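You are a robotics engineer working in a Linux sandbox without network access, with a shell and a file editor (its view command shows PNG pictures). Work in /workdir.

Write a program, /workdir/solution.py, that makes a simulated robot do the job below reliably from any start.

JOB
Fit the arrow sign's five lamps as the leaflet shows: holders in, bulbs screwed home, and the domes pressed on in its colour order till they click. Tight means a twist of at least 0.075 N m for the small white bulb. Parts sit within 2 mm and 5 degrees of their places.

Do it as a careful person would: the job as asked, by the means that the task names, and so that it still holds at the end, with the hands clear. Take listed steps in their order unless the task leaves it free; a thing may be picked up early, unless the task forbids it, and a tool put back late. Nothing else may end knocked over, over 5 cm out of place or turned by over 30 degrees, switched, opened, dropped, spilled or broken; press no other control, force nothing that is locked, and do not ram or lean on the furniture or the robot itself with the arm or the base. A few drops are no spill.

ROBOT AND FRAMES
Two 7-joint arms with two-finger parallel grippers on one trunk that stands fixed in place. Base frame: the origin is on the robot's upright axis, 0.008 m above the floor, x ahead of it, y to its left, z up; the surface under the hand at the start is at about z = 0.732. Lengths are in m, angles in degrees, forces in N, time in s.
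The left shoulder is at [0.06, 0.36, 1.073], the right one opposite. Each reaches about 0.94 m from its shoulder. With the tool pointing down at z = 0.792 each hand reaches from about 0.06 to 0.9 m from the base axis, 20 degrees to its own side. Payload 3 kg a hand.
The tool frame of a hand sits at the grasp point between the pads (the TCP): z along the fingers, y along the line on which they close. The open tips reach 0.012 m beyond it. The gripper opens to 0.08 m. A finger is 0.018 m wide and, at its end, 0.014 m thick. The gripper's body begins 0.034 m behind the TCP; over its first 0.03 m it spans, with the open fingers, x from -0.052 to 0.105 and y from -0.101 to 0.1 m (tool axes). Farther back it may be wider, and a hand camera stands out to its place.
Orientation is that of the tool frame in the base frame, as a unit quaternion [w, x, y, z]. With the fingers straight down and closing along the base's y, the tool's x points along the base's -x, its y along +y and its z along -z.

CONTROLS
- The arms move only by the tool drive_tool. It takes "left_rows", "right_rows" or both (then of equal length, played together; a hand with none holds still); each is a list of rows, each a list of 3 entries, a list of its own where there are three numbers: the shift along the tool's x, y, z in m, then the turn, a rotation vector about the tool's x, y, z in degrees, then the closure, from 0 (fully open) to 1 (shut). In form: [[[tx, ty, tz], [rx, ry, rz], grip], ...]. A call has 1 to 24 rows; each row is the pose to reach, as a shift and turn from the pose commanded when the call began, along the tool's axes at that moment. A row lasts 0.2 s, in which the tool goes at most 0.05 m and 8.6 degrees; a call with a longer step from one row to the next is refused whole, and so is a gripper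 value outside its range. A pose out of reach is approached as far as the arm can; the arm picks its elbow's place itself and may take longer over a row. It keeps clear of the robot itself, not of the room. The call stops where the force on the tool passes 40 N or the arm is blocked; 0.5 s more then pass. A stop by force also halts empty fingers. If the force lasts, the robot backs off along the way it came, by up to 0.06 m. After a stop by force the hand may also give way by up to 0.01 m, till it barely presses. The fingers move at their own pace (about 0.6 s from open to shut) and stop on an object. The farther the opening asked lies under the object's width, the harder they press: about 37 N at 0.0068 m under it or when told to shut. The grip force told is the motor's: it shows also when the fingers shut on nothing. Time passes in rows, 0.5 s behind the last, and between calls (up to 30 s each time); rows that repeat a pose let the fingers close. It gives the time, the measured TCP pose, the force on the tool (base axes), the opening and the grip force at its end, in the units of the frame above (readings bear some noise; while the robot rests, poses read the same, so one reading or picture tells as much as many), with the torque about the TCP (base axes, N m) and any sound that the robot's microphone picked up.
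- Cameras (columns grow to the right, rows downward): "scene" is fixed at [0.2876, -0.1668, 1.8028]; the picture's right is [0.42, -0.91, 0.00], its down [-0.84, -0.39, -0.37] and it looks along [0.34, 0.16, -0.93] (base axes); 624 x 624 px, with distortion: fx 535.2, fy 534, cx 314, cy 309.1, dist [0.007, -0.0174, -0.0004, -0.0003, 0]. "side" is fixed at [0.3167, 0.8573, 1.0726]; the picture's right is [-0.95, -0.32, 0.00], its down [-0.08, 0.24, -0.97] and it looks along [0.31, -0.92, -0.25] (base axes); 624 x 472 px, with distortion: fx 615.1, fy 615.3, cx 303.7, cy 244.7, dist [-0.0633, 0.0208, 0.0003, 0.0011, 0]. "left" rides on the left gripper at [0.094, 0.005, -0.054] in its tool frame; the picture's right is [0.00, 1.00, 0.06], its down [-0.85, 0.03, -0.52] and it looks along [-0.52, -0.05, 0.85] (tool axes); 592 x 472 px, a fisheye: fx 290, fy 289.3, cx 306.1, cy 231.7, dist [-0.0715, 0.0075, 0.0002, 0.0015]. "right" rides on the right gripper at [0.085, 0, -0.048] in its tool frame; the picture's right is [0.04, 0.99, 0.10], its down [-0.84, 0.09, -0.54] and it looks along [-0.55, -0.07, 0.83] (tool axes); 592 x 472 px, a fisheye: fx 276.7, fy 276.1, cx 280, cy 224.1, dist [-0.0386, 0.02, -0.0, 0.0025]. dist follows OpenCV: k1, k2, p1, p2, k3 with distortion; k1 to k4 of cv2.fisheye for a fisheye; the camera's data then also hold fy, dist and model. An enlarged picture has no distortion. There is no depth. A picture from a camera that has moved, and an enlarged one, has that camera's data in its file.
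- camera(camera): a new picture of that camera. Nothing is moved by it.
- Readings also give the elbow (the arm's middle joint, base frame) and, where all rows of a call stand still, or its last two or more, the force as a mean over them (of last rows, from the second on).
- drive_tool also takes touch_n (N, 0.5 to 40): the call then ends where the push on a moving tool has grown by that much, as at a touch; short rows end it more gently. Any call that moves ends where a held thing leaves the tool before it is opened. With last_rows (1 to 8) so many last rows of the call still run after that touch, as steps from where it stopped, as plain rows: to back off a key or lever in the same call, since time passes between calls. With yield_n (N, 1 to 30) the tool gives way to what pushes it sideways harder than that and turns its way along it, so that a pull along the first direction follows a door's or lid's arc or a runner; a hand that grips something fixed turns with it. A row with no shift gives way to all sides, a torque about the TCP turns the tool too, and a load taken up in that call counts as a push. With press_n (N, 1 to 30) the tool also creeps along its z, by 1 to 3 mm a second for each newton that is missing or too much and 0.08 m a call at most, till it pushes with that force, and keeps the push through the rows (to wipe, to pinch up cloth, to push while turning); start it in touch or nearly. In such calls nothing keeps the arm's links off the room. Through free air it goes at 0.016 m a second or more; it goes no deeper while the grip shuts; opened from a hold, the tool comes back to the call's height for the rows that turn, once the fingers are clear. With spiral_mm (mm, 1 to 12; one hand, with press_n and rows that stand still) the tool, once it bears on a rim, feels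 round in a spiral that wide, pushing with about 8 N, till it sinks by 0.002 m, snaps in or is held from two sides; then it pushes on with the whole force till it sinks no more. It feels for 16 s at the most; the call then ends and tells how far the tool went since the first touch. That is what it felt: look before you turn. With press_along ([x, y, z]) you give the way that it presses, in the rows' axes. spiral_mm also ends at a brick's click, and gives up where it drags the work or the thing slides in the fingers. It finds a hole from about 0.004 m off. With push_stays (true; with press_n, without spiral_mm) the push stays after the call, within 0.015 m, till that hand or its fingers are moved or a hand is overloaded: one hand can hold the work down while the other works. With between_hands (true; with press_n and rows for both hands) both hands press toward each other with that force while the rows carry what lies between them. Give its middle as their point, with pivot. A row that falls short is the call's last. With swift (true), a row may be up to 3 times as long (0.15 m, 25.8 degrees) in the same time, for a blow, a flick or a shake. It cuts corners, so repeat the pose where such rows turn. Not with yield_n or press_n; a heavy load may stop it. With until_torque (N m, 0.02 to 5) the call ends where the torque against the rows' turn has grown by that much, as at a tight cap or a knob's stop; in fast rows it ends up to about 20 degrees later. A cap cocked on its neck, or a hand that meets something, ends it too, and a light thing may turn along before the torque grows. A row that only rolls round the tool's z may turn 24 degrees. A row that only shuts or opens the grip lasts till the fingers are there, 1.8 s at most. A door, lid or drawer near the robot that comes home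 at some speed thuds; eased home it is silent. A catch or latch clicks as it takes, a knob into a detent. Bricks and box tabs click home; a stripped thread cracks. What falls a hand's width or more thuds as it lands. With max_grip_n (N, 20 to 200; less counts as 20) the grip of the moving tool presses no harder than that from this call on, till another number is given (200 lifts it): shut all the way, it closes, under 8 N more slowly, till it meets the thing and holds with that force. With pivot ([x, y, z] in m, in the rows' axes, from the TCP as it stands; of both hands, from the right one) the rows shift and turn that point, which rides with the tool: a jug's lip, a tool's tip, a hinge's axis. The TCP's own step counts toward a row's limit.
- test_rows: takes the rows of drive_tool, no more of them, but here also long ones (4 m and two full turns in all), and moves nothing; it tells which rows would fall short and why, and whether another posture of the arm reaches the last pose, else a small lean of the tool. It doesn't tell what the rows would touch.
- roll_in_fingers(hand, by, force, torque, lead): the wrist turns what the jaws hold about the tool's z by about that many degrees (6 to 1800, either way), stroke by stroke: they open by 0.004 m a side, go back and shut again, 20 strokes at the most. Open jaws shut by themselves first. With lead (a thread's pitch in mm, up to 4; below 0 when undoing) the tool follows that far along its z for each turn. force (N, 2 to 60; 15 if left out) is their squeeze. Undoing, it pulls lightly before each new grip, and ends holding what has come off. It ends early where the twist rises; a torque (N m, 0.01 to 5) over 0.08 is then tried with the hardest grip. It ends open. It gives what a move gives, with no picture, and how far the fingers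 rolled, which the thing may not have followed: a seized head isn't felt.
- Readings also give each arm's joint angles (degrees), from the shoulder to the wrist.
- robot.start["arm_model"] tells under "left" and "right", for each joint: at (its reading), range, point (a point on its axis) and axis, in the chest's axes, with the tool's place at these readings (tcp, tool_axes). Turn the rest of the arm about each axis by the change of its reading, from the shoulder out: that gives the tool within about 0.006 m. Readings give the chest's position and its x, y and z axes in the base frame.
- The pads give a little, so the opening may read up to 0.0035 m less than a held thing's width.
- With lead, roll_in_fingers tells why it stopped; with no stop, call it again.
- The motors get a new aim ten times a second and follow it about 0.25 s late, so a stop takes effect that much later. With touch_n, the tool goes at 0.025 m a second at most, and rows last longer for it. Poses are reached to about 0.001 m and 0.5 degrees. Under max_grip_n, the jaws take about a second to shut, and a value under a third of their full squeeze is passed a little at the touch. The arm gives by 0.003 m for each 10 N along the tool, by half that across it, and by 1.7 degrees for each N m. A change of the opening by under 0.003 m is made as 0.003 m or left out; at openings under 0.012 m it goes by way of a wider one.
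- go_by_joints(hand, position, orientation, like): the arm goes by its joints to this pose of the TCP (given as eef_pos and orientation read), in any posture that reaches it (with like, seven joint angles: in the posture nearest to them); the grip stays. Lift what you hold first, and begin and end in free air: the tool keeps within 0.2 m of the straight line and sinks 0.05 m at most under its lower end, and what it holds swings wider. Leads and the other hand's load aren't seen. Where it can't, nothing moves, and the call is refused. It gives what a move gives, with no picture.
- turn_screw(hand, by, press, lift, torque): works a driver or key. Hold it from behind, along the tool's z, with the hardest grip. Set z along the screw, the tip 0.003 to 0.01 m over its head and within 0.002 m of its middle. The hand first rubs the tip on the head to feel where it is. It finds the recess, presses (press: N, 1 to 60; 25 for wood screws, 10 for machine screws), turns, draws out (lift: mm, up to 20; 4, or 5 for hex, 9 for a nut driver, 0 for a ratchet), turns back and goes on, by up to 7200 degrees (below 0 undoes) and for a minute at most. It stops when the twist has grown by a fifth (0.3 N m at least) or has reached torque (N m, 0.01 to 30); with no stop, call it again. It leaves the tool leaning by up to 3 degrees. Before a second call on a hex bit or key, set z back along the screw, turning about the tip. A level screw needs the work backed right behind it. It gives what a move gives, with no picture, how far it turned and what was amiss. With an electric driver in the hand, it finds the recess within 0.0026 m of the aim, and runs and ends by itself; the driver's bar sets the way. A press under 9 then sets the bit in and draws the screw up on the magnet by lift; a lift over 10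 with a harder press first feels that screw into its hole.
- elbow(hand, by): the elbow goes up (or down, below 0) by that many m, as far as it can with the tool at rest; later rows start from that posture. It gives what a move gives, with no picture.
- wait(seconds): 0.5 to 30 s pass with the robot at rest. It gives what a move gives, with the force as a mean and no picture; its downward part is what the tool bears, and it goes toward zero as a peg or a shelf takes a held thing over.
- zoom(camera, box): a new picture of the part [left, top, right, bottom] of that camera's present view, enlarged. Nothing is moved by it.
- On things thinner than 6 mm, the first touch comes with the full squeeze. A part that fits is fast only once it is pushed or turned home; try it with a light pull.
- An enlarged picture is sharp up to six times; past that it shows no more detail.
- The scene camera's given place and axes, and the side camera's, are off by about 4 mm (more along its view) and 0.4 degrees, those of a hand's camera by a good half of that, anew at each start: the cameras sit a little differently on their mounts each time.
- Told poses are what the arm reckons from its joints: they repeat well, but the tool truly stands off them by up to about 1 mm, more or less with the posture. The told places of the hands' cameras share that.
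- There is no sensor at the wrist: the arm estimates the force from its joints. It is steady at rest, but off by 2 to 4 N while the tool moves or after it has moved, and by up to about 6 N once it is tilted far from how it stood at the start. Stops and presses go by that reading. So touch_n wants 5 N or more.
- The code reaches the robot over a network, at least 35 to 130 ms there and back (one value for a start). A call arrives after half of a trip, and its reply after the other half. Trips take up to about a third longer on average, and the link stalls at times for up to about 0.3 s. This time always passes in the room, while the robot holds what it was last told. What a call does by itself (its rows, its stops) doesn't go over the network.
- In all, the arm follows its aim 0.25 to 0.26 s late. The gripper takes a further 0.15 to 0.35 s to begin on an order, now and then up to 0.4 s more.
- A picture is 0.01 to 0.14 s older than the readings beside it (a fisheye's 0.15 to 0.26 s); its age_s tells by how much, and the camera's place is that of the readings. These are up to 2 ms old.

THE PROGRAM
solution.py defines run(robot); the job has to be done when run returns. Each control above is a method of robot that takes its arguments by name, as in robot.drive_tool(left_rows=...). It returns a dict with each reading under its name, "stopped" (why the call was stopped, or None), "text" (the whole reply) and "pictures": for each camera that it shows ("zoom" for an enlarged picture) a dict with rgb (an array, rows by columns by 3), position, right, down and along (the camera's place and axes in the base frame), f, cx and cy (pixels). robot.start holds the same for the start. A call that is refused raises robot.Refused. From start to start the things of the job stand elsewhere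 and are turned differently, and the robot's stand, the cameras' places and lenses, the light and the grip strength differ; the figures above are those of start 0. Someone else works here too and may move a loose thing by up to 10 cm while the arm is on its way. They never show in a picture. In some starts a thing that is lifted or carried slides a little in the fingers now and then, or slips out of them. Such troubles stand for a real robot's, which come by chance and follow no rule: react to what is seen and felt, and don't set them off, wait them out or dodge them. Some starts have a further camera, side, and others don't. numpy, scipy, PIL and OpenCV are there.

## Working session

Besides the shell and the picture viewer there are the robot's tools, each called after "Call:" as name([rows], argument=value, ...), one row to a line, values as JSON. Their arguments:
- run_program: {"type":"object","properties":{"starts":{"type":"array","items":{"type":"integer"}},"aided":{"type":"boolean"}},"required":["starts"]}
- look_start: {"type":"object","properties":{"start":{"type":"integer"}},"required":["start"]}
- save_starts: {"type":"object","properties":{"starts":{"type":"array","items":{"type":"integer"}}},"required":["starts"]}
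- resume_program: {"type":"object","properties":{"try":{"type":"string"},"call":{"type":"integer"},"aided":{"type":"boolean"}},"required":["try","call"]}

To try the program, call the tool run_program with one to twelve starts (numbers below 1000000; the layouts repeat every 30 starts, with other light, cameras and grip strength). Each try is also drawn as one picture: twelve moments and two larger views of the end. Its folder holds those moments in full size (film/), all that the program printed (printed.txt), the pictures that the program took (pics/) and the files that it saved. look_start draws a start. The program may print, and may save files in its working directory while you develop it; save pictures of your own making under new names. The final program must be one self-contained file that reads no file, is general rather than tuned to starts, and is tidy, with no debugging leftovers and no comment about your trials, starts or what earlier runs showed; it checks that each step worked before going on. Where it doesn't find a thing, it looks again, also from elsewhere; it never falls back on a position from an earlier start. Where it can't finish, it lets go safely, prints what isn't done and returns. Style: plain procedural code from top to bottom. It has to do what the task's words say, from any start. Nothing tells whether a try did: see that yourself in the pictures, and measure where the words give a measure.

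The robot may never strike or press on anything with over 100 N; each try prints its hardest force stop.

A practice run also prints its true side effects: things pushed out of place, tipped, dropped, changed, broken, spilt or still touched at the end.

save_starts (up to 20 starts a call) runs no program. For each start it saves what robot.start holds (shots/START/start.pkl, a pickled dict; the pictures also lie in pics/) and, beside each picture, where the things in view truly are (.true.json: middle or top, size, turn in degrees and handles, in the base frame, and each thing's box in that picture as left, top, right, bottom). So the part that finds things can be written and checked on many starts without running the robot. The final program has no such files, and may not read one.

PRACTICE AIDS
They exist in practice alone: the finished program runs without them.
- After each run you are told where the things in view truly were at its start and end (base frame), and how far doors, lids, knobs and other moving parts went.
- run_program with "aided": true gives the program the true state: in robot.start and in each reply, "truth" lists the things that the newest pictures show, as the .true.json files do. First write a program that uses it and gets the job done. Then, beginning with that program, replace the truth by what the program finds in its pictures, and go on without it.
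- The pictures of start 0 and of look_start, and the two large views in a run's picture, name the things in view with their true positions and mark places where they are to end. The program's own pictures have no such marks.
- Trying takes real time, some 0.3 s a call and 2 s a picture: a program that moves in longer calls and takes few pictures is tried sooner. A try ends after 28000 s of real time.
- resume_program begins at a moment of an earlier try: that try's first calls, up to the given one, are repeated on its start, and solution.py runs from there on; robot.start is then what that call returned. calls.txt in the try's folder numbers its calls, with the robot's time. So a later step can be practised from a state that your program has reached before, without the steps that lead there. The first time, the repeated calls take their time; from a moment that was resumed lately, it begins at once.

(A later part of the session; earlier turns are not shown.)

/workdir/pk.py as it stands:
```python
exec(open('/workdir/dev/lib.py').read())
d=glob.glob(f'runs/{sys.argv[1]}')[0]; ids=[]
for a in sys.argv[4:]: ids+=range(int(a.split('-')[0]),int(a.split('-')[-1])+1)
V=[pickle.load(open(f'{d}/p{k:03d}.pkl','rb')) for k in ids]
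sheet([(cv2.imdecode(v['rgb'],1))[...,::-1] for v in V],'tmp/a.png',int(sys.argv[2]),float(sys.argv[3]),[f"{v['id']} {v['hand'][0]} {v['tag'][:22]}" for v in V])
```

```bash
cd /workdir && grep -B32 '!! put_in' runs/016_start28/notes.txt | grep -v 'seat score' | cut -c1-190; echo; grep -B3 -A4 '!! close_on\|!! pick_up' runs/016_start11/notes.txt | cut -c1-170; python3 pk.py 016_start28 3 0.8 39 42 43 && cp tmp/a.png tmp/b.png && python3 pk.py 016_start11 3 0.8 26 27 28
```

```text
#106 p36 press: [607.  -84.4 802.4] the left tool went since the first touch: [-0.0016, 0.001, -0.0004]
#106 p36 entered holder -0.93 [-0.3  0.   0. ]
#110 p38 seat_offset: [-1.2 -0.2  0. ]
#110 p38 seat_offset: [-0.1  0.5  0.4]
#110 p38 refit_held [-0.4  0.4 32.8] [ -1.1   0.1 -57.3]
#110 p38 refit_held: [-1.9 -0.  31.7] [  3.3   0.3 -57.2] err [-0.5  0.5  0.1] tilt 4/0 0.41 0.76
#113 p40 seat_offset: [-0.1  0.1  0. ]
#113 p40 seat_offset: [-0.   0.4  0.4]
#113 p40 refit_held [-1.9 -0.  31.7] [  3.3   0.3 -57.2]
#113 p40 refit_held: [-1.7  0.2 32.4] [  2.9   0.2 -57.2] err [-0.   0.6  0.1] tilt 1/4 0.46 0.68
#116 p42 seat_offset: [0.2 0.1 0. ]
#116 p42 seat_offset: [-0.2  0.4  0.3]
#116 p42 refit_held [-1.7  0.2 32.4] [  2.9   0.2 -57.2]
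#116 p42 refit_held: [-1.6  0.3 31.9] [  3.3   0.2 -57.2] err [-0.   0.8  0.1] tilt 0/4 0.47 0.74
#119 p42 press 10 10 {'spiral_mm': 2} [607.8 -85.6 802.5]
#120 p42 press: [608.8 -86.4 801.4] the left tool went since the first touch: [0.001, -0.0006, -0.0009]
#120 p42 entered holder -1.05 [1.4 0.8 0. ]
#124 p44 seat_offset: [-0.1  0.4  0. ]
#124 p44 seat_offset: [-0.1  0.4  0.4]
#124 p44 refit_held [-1.6  0.3 31.9] [  3.3   0.2 -57.2]
#124 p44 refit_held: [-0.6 -0.1 31.1] [  0.3   0.3 -57.3] err [-0.6  0.9 -0.3] tilt 3/7 0.47 0.72
#126 p44 press 10 10 {'spiral_mm': 3} [609.  -85.  802.4]
#127 p44 press: [605.1 -85.7 801.6] the left tool went since the first touch: [-0.0041, -0.0002, -0.0009] stopped in row 10 (left hand): it sank and bears again, or is held from two sides; t
#127 p44 entered holder -0.06 [ 0.2 -1.6  0. ]
#128 p44 !! put_in RuntimeError('the holder does not go into its seat')

#66 p26 fit_part ======= black 1 real 965 sim 99.9
#66 p26 pick_up left black head 0.0 at [582.6 415.9 776.5] w 19.62 30.62 yaw -40.57 [-0. -0.  0.]
#75 p28 close_on err [-80.7  19.7  -0.6] tilt 0/0
#77 p28 !! close_on RuntimeError('the left hand closed to 0 mm on the holder')
#77 p28 recover
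#79 p28 pick_up left black head 0.0 at [698.4 382.2 776.4] w 19.62 30.62 yaw -37.96 [-0.  0.  0.]
#86 p30 close_on err [ 0.9  0.3 -0.6] tilt 0/0
#88 p30 pick_up: left black head 0.02 at [698.9 382.3 777. ] w 19.62 30.62 yaw -36.47 [ 0. -0.  0.] got 18.5
--
#124 p40 fit_part ======= black 3 real 1065 sim 200.3
#124 p40 pick_up left black head 0.03 at [583.3 415.7 777. ] w 19.62 30.62 yaw -9.48 [ 0. -0.  0.]
#127 p41 forget black [583.3 415.7 762.4] err [-80.7  19.7  -0.6] tilt 0/0
#127 p41 !! pick_up RuntimeError('the black holder is not where it was')
#127 p41 recover
#131 p42 pick_up left black head 0.0 at [664.5 396.8 776.8] w 19.62 30.62 yaw -46.41 [-0. -0.  0.]
#138 p44 close_on err [ 0.3  0.8 -0.7] tilt 0/0
#140 p44 pick_up: left black head 0.01 at [664.3 396.8 776.9] w 19.62 30.62 yaw -50.29 [-0. -0.  0.] got 18.5
```

View /workdir/tmp/b.png

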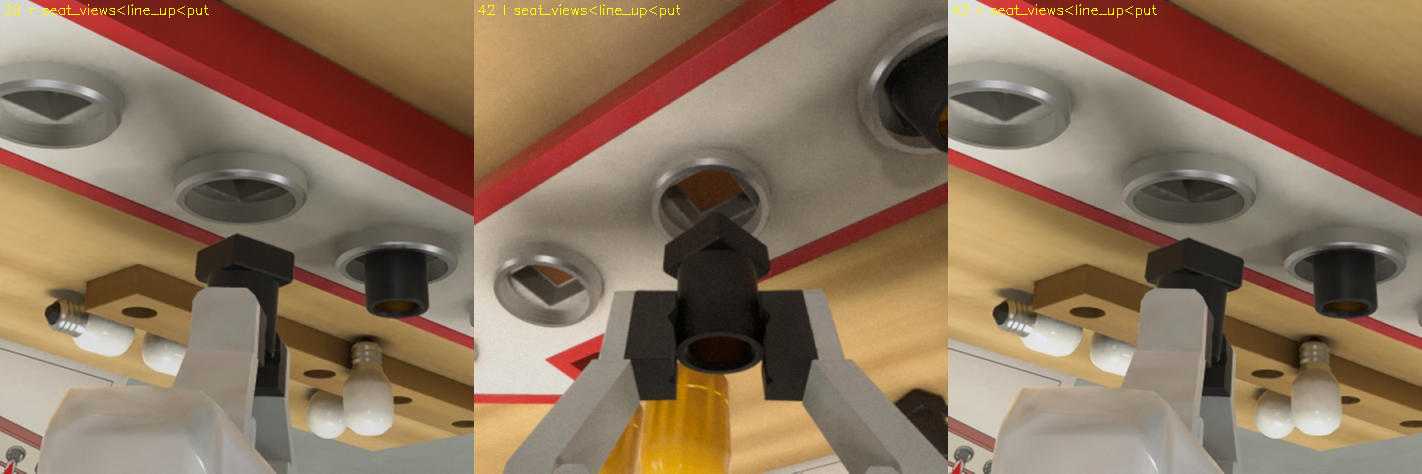

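View /workdir/tmp/a.png

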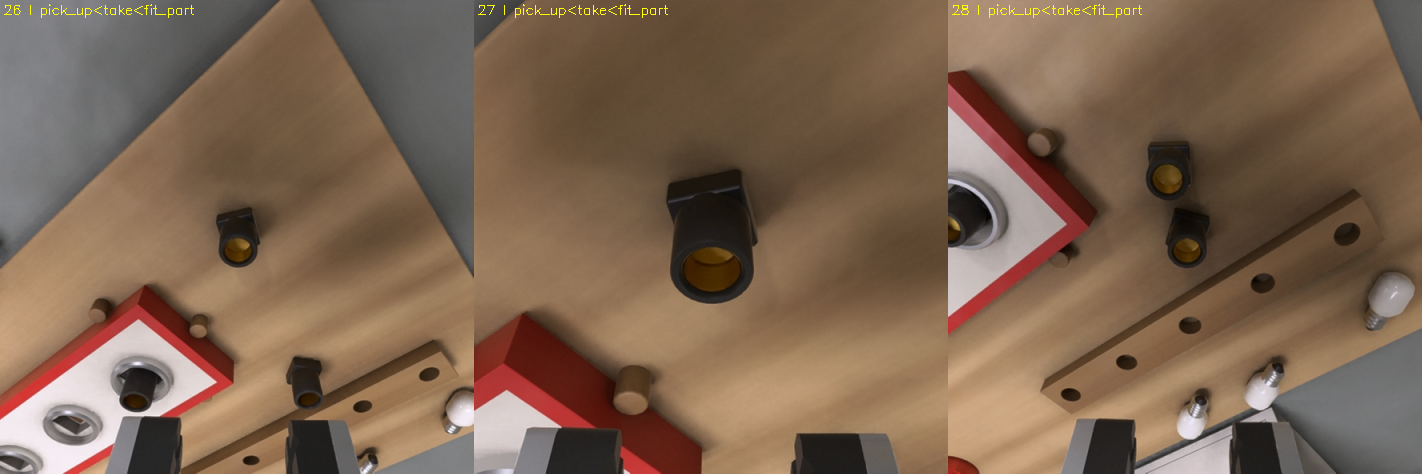

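```bash
cd /workdir && cat mk.sh && ./mk.sh && wc -l src/*.py solution.py
```

```text
#!/bin/bash
# mk.sh [final|extra.py]
cd /workdir
if [ "$1" = final ]; then cat src/*.py | grep -v '^ *note(' > solution.py; else cat src/*.py dev/log.py $1 > solution.py; fi
python3 -c "import solution" && wc -l solution.py
1622 solution.py
    92 src/a_head.py
    74 src/b_shapes.py
   161 src/c_motion.py
    85 src/d_camera.py
   111 src/e_fit.py
    75 src/f_sign.py
   233 src/g_parts.py
    40 src/h_leaflet.py
   112 src/i_survey.py
   118 src/j_plan.py
   157 src/k_handle.py
   210 src/l_fit.py
    89 src/z_run.py
  1622 solution.py
  3179 total
```

```bash
cd /workdir && cat src/a_head.py src/b_shapes.py src/c_motion.py src/d_camera.py
```

```text
"""Fit the arrow sign's five lamps: holders in, bulbs screwed home, domes pressed on.

Poses are 4 x 4 matrices in the base frame; lengths are in m and angles in degrees.
A part's own frame has its origin at its foot and z along its axis, upward when fitted.
"""
from functools import lru_cache

import cv2
import numpy as np
from scipy.spatial import ConvexHull
from scipy.spatial.transform import Rotation

HANDS = ("left", "right")
SIDE = {"left": 1, "right": -1}
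OTHER = {"left": "right", "right": "left"}
X, Y, Z = np.eye(3)
MM = 0.001

# What is known of the robot (last reply, commanded poses, cameras) and of the bench.
rig = {}
bench = {}


# ---------------------------------------------------------------- geometry

def unit(v):
    return np.asarray(v, float) / np.linalg.norm(v, axis=-1, keepdims=True)


def shift(v):
    pose = np.eye(4)
    pose[:3, 3] = v
    return pose


def turn(degrees):
    """The pose that turns by a rotation vector."""
    pose = np.eye(4)
    pose[:3, :3] = cv2.Rodrigues(np.radians(np.asarray(degrees, float)))[0]
    return pose


def about(point, degrees):
    return shift(point) @ turn(degrees) @ shift(-np.asarray(point))


def inverse(pose):
    return np.linalg.inv(pose)


def apply(pose, points):
    return np.asarray(points, float) @ pose[:3, :3].T + pose[:3, 3]


def turn_of(pose):
    return Rotation.from_matrix(pose[:3, :3]).as_rotvec(degrees=True)


def angle_between(a, b):
    return np.degrees(np.arccos(np.clip(unit(a) @ unit(b), -1, 1)))


def swing(a, b):
    """The smallest rotation vector that takes direction a to direction b."""
    axis = np.cross(a, b)
    return angle_between(a, b) * (unit(axis) if np.linalg.norm(axis) > 1e-9 else X)


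def bearing(v):
    return np.degrees(np.arctan2(v[1], v[0]))


def wrap(angle, middle=0.0, period=360.0):
    return middle + (angle - middle + period / 2) % period - period / 2


def grid(reach, count):
    """Level points in a square round the origin."""
    steps = np.linspace(-reach, reach, count)
    return np.stack(np.meshgrid(steps, steps, [0]), axis=-1).reshape(-1, 3)


def tool_pose(place, yaw, lean=(0, 0, 0)):
    """Fingers down, turned by yaw about the vertical, then leant by a rotation vector."""
    return shift(place) @ turn(lean) @ turn(Z * yaw) @ np.diag([-1.0, 1, -1, 1])


def yaw_and_lean(pose):
    lean = swing(-Z, pose[:3, 2])
    return bearing(-(turn(-lean) @ pose)[:3, 0]), lean


# ---------------------------------------------------------------- shapes
# A shape is a list of convex solids, each given by its corners.

FULL_OPENING = 80 * MM
WRIST_BEHIND = 207 * MM
WRIST_ASIDE = 88 * MM
ARM_LENGTH = 716 * MM
YAW_RANGE = 150
EASY_POSTURE = [0, 0, 0, 135, 0, 45, -45]


def lathe(*profile):
    """Corners of a round solid from (radius, height) pairs in mm."""
    angles = np.linspace(0, 2 * np.pi, 32, endpoint=False)
    return MM * np.array([[r * np.cos(a), r * np.sin(a), z] for r, z in profile for a in angles])


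def stack(*layers):
    """Corners of a solid from rectangles (x from, x to, y from, y to, z) in mm."""
    return MM * np.array([[x, y, z] for x0, x1, y0, y1, z in layers for x in (x0, x1) for y in (y0, y1)], float)


def block(x0, x1, y0, y1, z0, z1):
    return stack((x0, x1, y0, y1, z0), (x0, x1, y0, y1, z1))


def both_fingers(solids, width):
    return [(solid + [0, width / 2, 0]) * [1, side, 1] for solid in solids for side in (1, -1)]


def mirrored(*half):
    """A level loop from the corners of one half, in mm."""
    return MM * np.array([[x, y, 0] for x, y in half] + [[x, -y, 0] for x, y in half[::-1] if y], float)


def placed(pose, solids):
    return [apply(pose, solid) for solid in solids]


# The gripper, in the tool's frame.
PAD = [stack((-8.65, 8.65, 0, 9.4, -5.45), (-8.65, 8.65, 0, 9.4, 9.1), (-5.75, 5.75, 0, 9.4, 12))]
FINGER = [stack((-9, 9, 9.4, 14, -4), (-9, 9, 9.4, 14, 9), (-6, 6, 9.4, 14, 12)),
          stack((-9, 9, 8, 14, -4), (-10, 10, 15, 25, -20)),
          stack((-10, 10, 12, 25, -20), (-10.5, 10.5, 12, 26, -34))]
PALM = [stack((-20, 20, -101, 101, -34), (-28, 28, -103, 103, -100))]
PLUG = [block(-53, -20, -35, 35, -100, -50)]
CAMERA = [block(-18, 30, -20, 20, -30, 14)]

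# The sign and its jig at their usual size: origin in the middle of the sign's face, x to its point.
SIGN_EDGE = mirrored((-210, 43.5), (84, 43.5), (84, 84), (210, 0))
SIGN_FACE = mirrored((-202.8, 35.7), (88.6, 35.7), (88.6, 70.5), (196.8, 0))
SEATS = MM * np.array([[-168 + 73.5 * k, 0, 0] for k in range(5)])
RING, RING_MOUTH, RING_FLOOR = lathe((20, 0), (20, 6.3)), lathe((16.5, 6.3)), lathe((16.5, 0))
PEGS = [(-217, 0), (-170, 50.5), (-170, -50.5), (77, 50), (77, -50), (152, 47), (152, -47)]
TABLE_LEVEL = -29.1 * MM
JIG = [block(-373, 373, -106, 235, -29.1, -20.6), block(-329, -85, 120, 150, -20.6, -8.6),
       block(-210, 84, -43.5, 43.5, -20.6, 0), SIGN_EDGE[2:5]]
JIG += [lathe((6, -6)) + MM * np.array([x, y, 0]) for x, y in PEGS] + [RING + seat for seat in SEATS]
LEAFLET_FOOT, LEAFLET_HALF_WIDTH, LEAFLET_SLOPE = 241 * MM, 210 * MM, 1.73

# The parts at their usual size.
SHAPES = {
    "holder": [np.r_[block(-10.3, 10.3, -9.4, 9.4, 0.3, 8.4), block(-9.4, 9.4, -10.3, 10.3, 0.3, 8.4)],
               lathe((9.9, 8.4), (9.9, 28.9), (9.3, 29.6))],
    "bulb": [lathe((2.6, 0), (4.8, 2.6), (6.3, 4.8), (6.3, 15.3)),
             lathe((6.6, 15.3), (8.7, 18), (10.5, 21.5), (10.5, 33.6), (8.3, 38), (4.5, 40.4), (0.5, 41))],
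    "dome": [lathe((22.8, 0), (22.8, 7), (21.4, 35), (20, 41.3), (17.8, 45.5), (15, 48.9), (11, 51.8),
                   (5.7, 53.8), (0.5, 54.4))],
}
# Where the colour changes on a part. The surface there faces away from (1) or toward (-1) the given point.
SEAMS = {"holder": [(lathe((6.8, 27.8)), Z * 34 * MM, -1)],
         "bulb": [(lathe((6.6, 15.3)), Z * 16.5 * MM, 1), (lathe((4.8, 2.6)), Z * 6 * MM, 1)], "dome": []}


# ---------------------------------------------------------------- arms

def call(control, **arguments):
    """Use a control of the robot and keep its readings."""
    reply = getattr(rig["robot"], control)(**arguments)
    if "left_eef_pos" in reply:
        rig["reply"] = reply
    rig["clicks"] += "snap" in reply["text"]
    return reply


def measured(hand):
    w, x, y, z = rig["reply"][hand + "_orientation"]
    pose = shift(rig["reply"][hand + "_eef_pos"])
    pose[:3, :3] = Rotation.from_quat([x, y, z, w]).as_matrix()
    return pose


def opening(hand):
    return rig["reply"][hand + "_width"]


def set_up(robot):
    rig.clear()
    bench.clear()
    bench.update(parts=[], lost=[], failed=[], doubts=[], searches=0)
    rig.update(robot=robot, reply=robot.start, aim={}, closure={}, shoulder={}, lens={}, mount={},
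               mount_error={}, held={}, clicks=0)
    for hand in HANDS:
        picture = robot.start["pictures"][hand]
        rig["aim"][hand] = measured(hand)
        rig["closure"][hand] = float(np.clip(1 - opening(hand) / FULL_OPENING, 0, 1))
        rig["shoulder"][hand] = np.add(robot.start["chest position"],
                                       robot.start["arm_model"][hand]["point"][0])
        rig["lens"][hand] = picture
        rig["mount"][hand] = inverse(measured(hand)) @ told_pose(picture)
        rig["mount_error"][hand] = np.eye(4)
        rig["held"][hand] = None


def middle_yaw(hand, place):
    """The yaw at which the last joint is in the middle of its range."""
    return bearing(place - rig["shoulder"][hand]) - 45 * SIDE[hand]


def stretch(hand, pose):
    """How far the wrist is from the shoulder at this pose of the tool."""
    axis = pose[:3, 2]
    line = pose[:3, 3] - WRIST_BEHIND * axis - rig["shoulder"][hand]
    return np.linalg.norm(line - WRIST_ASIDE * unit(line - (line @ axis) * axis))


def reaches(hand, pose, spare=0.0):
    yaw = wrap(yaw_and_lean(pose)[0] - middle_yaw(hand, pose[:3, 3]))
    return abs(yaw) < YAW_RANGE and 0.27 < stretch(hand, pose) < ARM_LENGTH - spare


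def way(hand, goals, step):
    """Poses a row apart through the goals, turning the way that the last joint allows."""
    place = rig["aim"][hand][:3, 3]
    yaw, lean = yaw_and_lean(rig["aim"][hand])
    last_joint = rig["reply"][hand + "_joint angles"][6]
    yaw = wrap(yaw, middle_yaw(hand, place) + SIDE[hand] * (last_joint + 45))
    here, poses = np.r_[place, yaw, lean], []
    for goal in goals:
        yaw, lean = yaw_and_lean(goal)
        there = np.r_[goal[:3, 3], wrap(yaw, middle_yaw(hand, goal[:3, 3])), lean]
        if abs(wrap(yaw - here[3])) < 15 and np.linalg.norm(there[:2] - here[:2]) < 0.05:
            there[3] = wrap(yaw, here[3])
        change = there - here
        turning = abs(change[3]) + np.linalg.norm(change[4:])
        count = int(np.ceil(max(np.linalg.norm(change[:3]) / step, turning / 8, 1)))
        for k in range(1, count + 1):
            between = here + change * k / count
            poses.append(tool_pose(between[:3], between[3], between[4:]))
        here = there
    return poses


def drive(hand, poses, **options):
    """Play poses as rows. Returns why the hand stopped early, or None."""
    for first in range(0, len(poses), 21):
        steps = [inverse(rig["aim"][hand]) @ pose for pose in poses[first:first + 21]]
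        rows = [[s[:3, 3].tolist(), turn_of(s).tolist(), rig["closure"][hand]] for s in steps]
        reply = call("drive_tool", **{hand + "_rows": rows}, **options)
        aim = rig["aim"][hand] @ steps[-1]
        stopped = reply["stopped"] or ("out of reach" if "out of reach" in reply["text"] else None)
        error = inverse(aim) @ measured(hand)
        if stopped or "press_n" in options or "yield_n" in options or np.linalg.norm(error[:3, 3]) > 8 * MM:
            aim = measured(hand)
        elif np.linalg.norm(steps[-1][:3, 3]) > 15 * MM and "touch_n" not in options:
            aim = aim @ shift(0.3 * error[:3, 3]) @ turn(0.3 * turn_of(error))
        rig["aim"][hand] = aim
        if stopped:
            return stopped
    return None


def move(hand, *goals, step=0.04, **options):
    """Go through the goals in straight lines and come to rest at the last."""
    poses = way(hand, goals, step)
    return drive(hand, poses + poses[-1:], **options)


def set_jaws(hand, width, force=20):
    rig["closure"][hand] = float(np.clip(1 - width / FULL_OPENING, 0, 1))
    call("drive_tool", **{hand + "_rows": [[[0, 0, 0], [0, 0, 0], rig["closure"][hand]]]}, max_grip_n=force)


def go(hand, *goals, **options):
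    """A move that has to arrive."""
    stopped = move(hand, *goals, **options)
    if stopped:
        raise RuntimeError(f"the {hand} hand stopped: {stopped}")


def at_least(pose, height):
    return shift(Z * max(height - pose[2, 3], 0)) @ pose


def aloft(pose):
    """The pose, raised till the hand and its load clear everything on the bench."""
    return at_least(pose, bench["table"] + 0.135)


def aside(hand, y):
    """A pose at which a hand is out of the way of the other, which works at y."""
    return tool_pose([0.54, SIDE[hand] * max(SIDE[hand] * y + 0.42, 0.36), bench["table"] + 0.22], -45 * SIDE[hand])


def rise(hand):
    """Lift a hand clear of the bench. An arm that has wound itself up goes back to its easy posture."""
    if rig["aim"][hand][2, 3] < aloft(rig["aim"][hand])[2, 3] - 3 * MM:
        go(hand, aloft(rig["aim"][hand]))
    if abs(rig["reply"][hand + "_joint angles"][2]) > (75 if rig["held"][hand] else 42):
        move(hand, at_least(rig["aim"][hand], bench["table"] + 0.19))
        rest = aside(hand, rig["aim"][OTHER[hand]][1, 3])
        try:
            call("go_by_joints", hand=hand, position=rest[:3, 3].tolist(), like=EASY_POSTURE,
                 orientation=np.roll(Rotation.from_matrix(rest[:3, :3]).as_quat(), 1).tolist())
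        except rig["robot"].Refused as refusal:
            print(f"The {hand} arm keeps its posture: {refusal}")
        rig["aim"][hand] = measured(hand)


def stand_aside(hand, y):
    if SIDE[hand] * rig["aim"][hand][1, 3] < SIDE[hand] * y + 0.34:
        rise(hand)
        go(hand, aside(hand, y))


def travel(hand, goal):
    """Go to a pose: straight if it is close by, else up, over the bench and down."""
    here = rig["aim"][hand]
    if np.linalg.norm((goal - here)[:2, 3]) < 0.025 and np.linalg.norm(turn_of(inverse(here) @ goal)) < 20:
        go(hand, goal)
    else:
        rise(hand)
        go(hand, aloft(goal), goal)


# ---------------------------------------------------------------- cameras

class View(dict):
    """A picture with its data. It is known by its identity, so that maps made from it can be kept for a while."""
    __hash__, __eq__ = object.__hash__, object.__eq__


def told_pose(picture):
    pose = shift(picture["position"])
    pose[:3, :3] = Rotation.from_matrix(np.c_[picture["right"], picture["down"], picture["along"]]).as_matrix()
    return pose


def make_view(hand, picture):
    """A picture with its camera's pose and with the parts of the hands that may stand in its way."""
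    hands = placed(measured(hand), PALM + both_fingers(PAD + FINGER, opening(hand)))
    other = measured(OTHER[hand])
    if angle_between(other[:3, 3] - picture["position"], picture["along"]) < 50:
        hands += placed(other, both_fingers(PAD + FINGER, opening(OTHER[hand])))
    return View(picture, hand=hand, told=told_pose(picture), tool=measured(hand), opening=opening(hand), hands=hands)


def eye(view):
    """The camera's pose, with the error of its mount taken out."""
    return view["told"] @ rig["mount_error"][view["hand"]]


def through_lens(lens, points):
    """Pixels of points given in the camera's frame."""
    if lens.get("model") == "fisheye":
        aside = np.maximum(np.hypot(points[..., 0], points[..., 1]), 1e-9)
        angle = np.arctan2(aside, points[..., 2])
        bent = angle * (1 + sum(k * angle ** (2 * n + 2) for n, k in enumerate(lens["dist"])))
        flat = points[..., :2] * (bent / aside)[..., None]
    else:
        flat = points[..., :2] / np.maximum(points[..., 2:], 1e-3)
    return flat * [lens["f"], lens.get("fy", lens["f"])] + [lens["cx"], lens["cy"]]


def project(view, points):
    return through_lens(view, apply(inverse(eye(view)), points))


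def ray(view, pixels):
    flat = (np.asarray(pixels, float) - [view["cx"], view["cy"]]) / view["f"]
    return unit(np.concatenate([flat, np.ones_like(flat[..., :1])], axis=-1) @ eye(view)[:3, :3].T)


def on_level(view, pixels, height):
    origin, along = eye(view)[:3, 3], ray(view, pixels)
    return origin + along * (height - origin[2]) / along[..., 2:]


def in_picture(view, pixels, border=0):
    rows, columns = view["rgb"].shape[:2]
    return np.all((pixels >= border) & (pixels <= np.array([columns, rows]) - 1 - border), axis=-1)


def sample(image, pixels):
    pixels = np.asarray(pixels, np.float32)
    return cv2.remap(image, pixels[..., 0], pixels[..., 1], cv2.INTER_LINEAR, borderMode=cv2.BORDER_REPLICATE)


def look(hand, middle, radius):
    """An enlarged picture, from the hand's camera, of a ball round a point."""
    lens = rig["lens"][hand]
    seen = apply(inverse(measured(hand) @ rig["mount"][hand] @ rig["mount_error"][hand]), middle)
    size = np.array(lens["rgb"].shape[1::-1])
    ends = through_lens(lens, seen + np.outer([-radius, radius], X))
    pixel = np.clip(ends.mean(axis=0), 20, size - 20)
    half = np.array([max(abs(ends[1, 0] - ends[0, 0]) / 2, 40), 16])
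    box = np.r_[np.maximum(pixel - half, 0), np.minimum(pixel + half, size)]
    return make_view(hand, call("zoom", camera=hand, box=[int(b) for b in box])["pictures"]["zoom"])


def viewpoint(hand, target, yaw, back, up):
    """The tool's pose that puts its camera so far back from a point and over it, or as near as it reaches."""
    ahead = turn(Z * yaw)[:3, 0]
    lean = np.cross(ahead, Z) * max(np.degrees(np.arctan2(back, up)) - 38, 0)
    pose = tool_pose(target - back * ahead + up * Z, yaw, lean) @ shift(-rig["mount"][hand][:3, 3])
    while stretch(hand, pose) > ARM_LENGTH - 0.015:
        pose = shift(0.01 * unit(rig["shoulder"][hand] - pose[:3, 3]) * [1, 1, 0]) @ pose
    return pose
```

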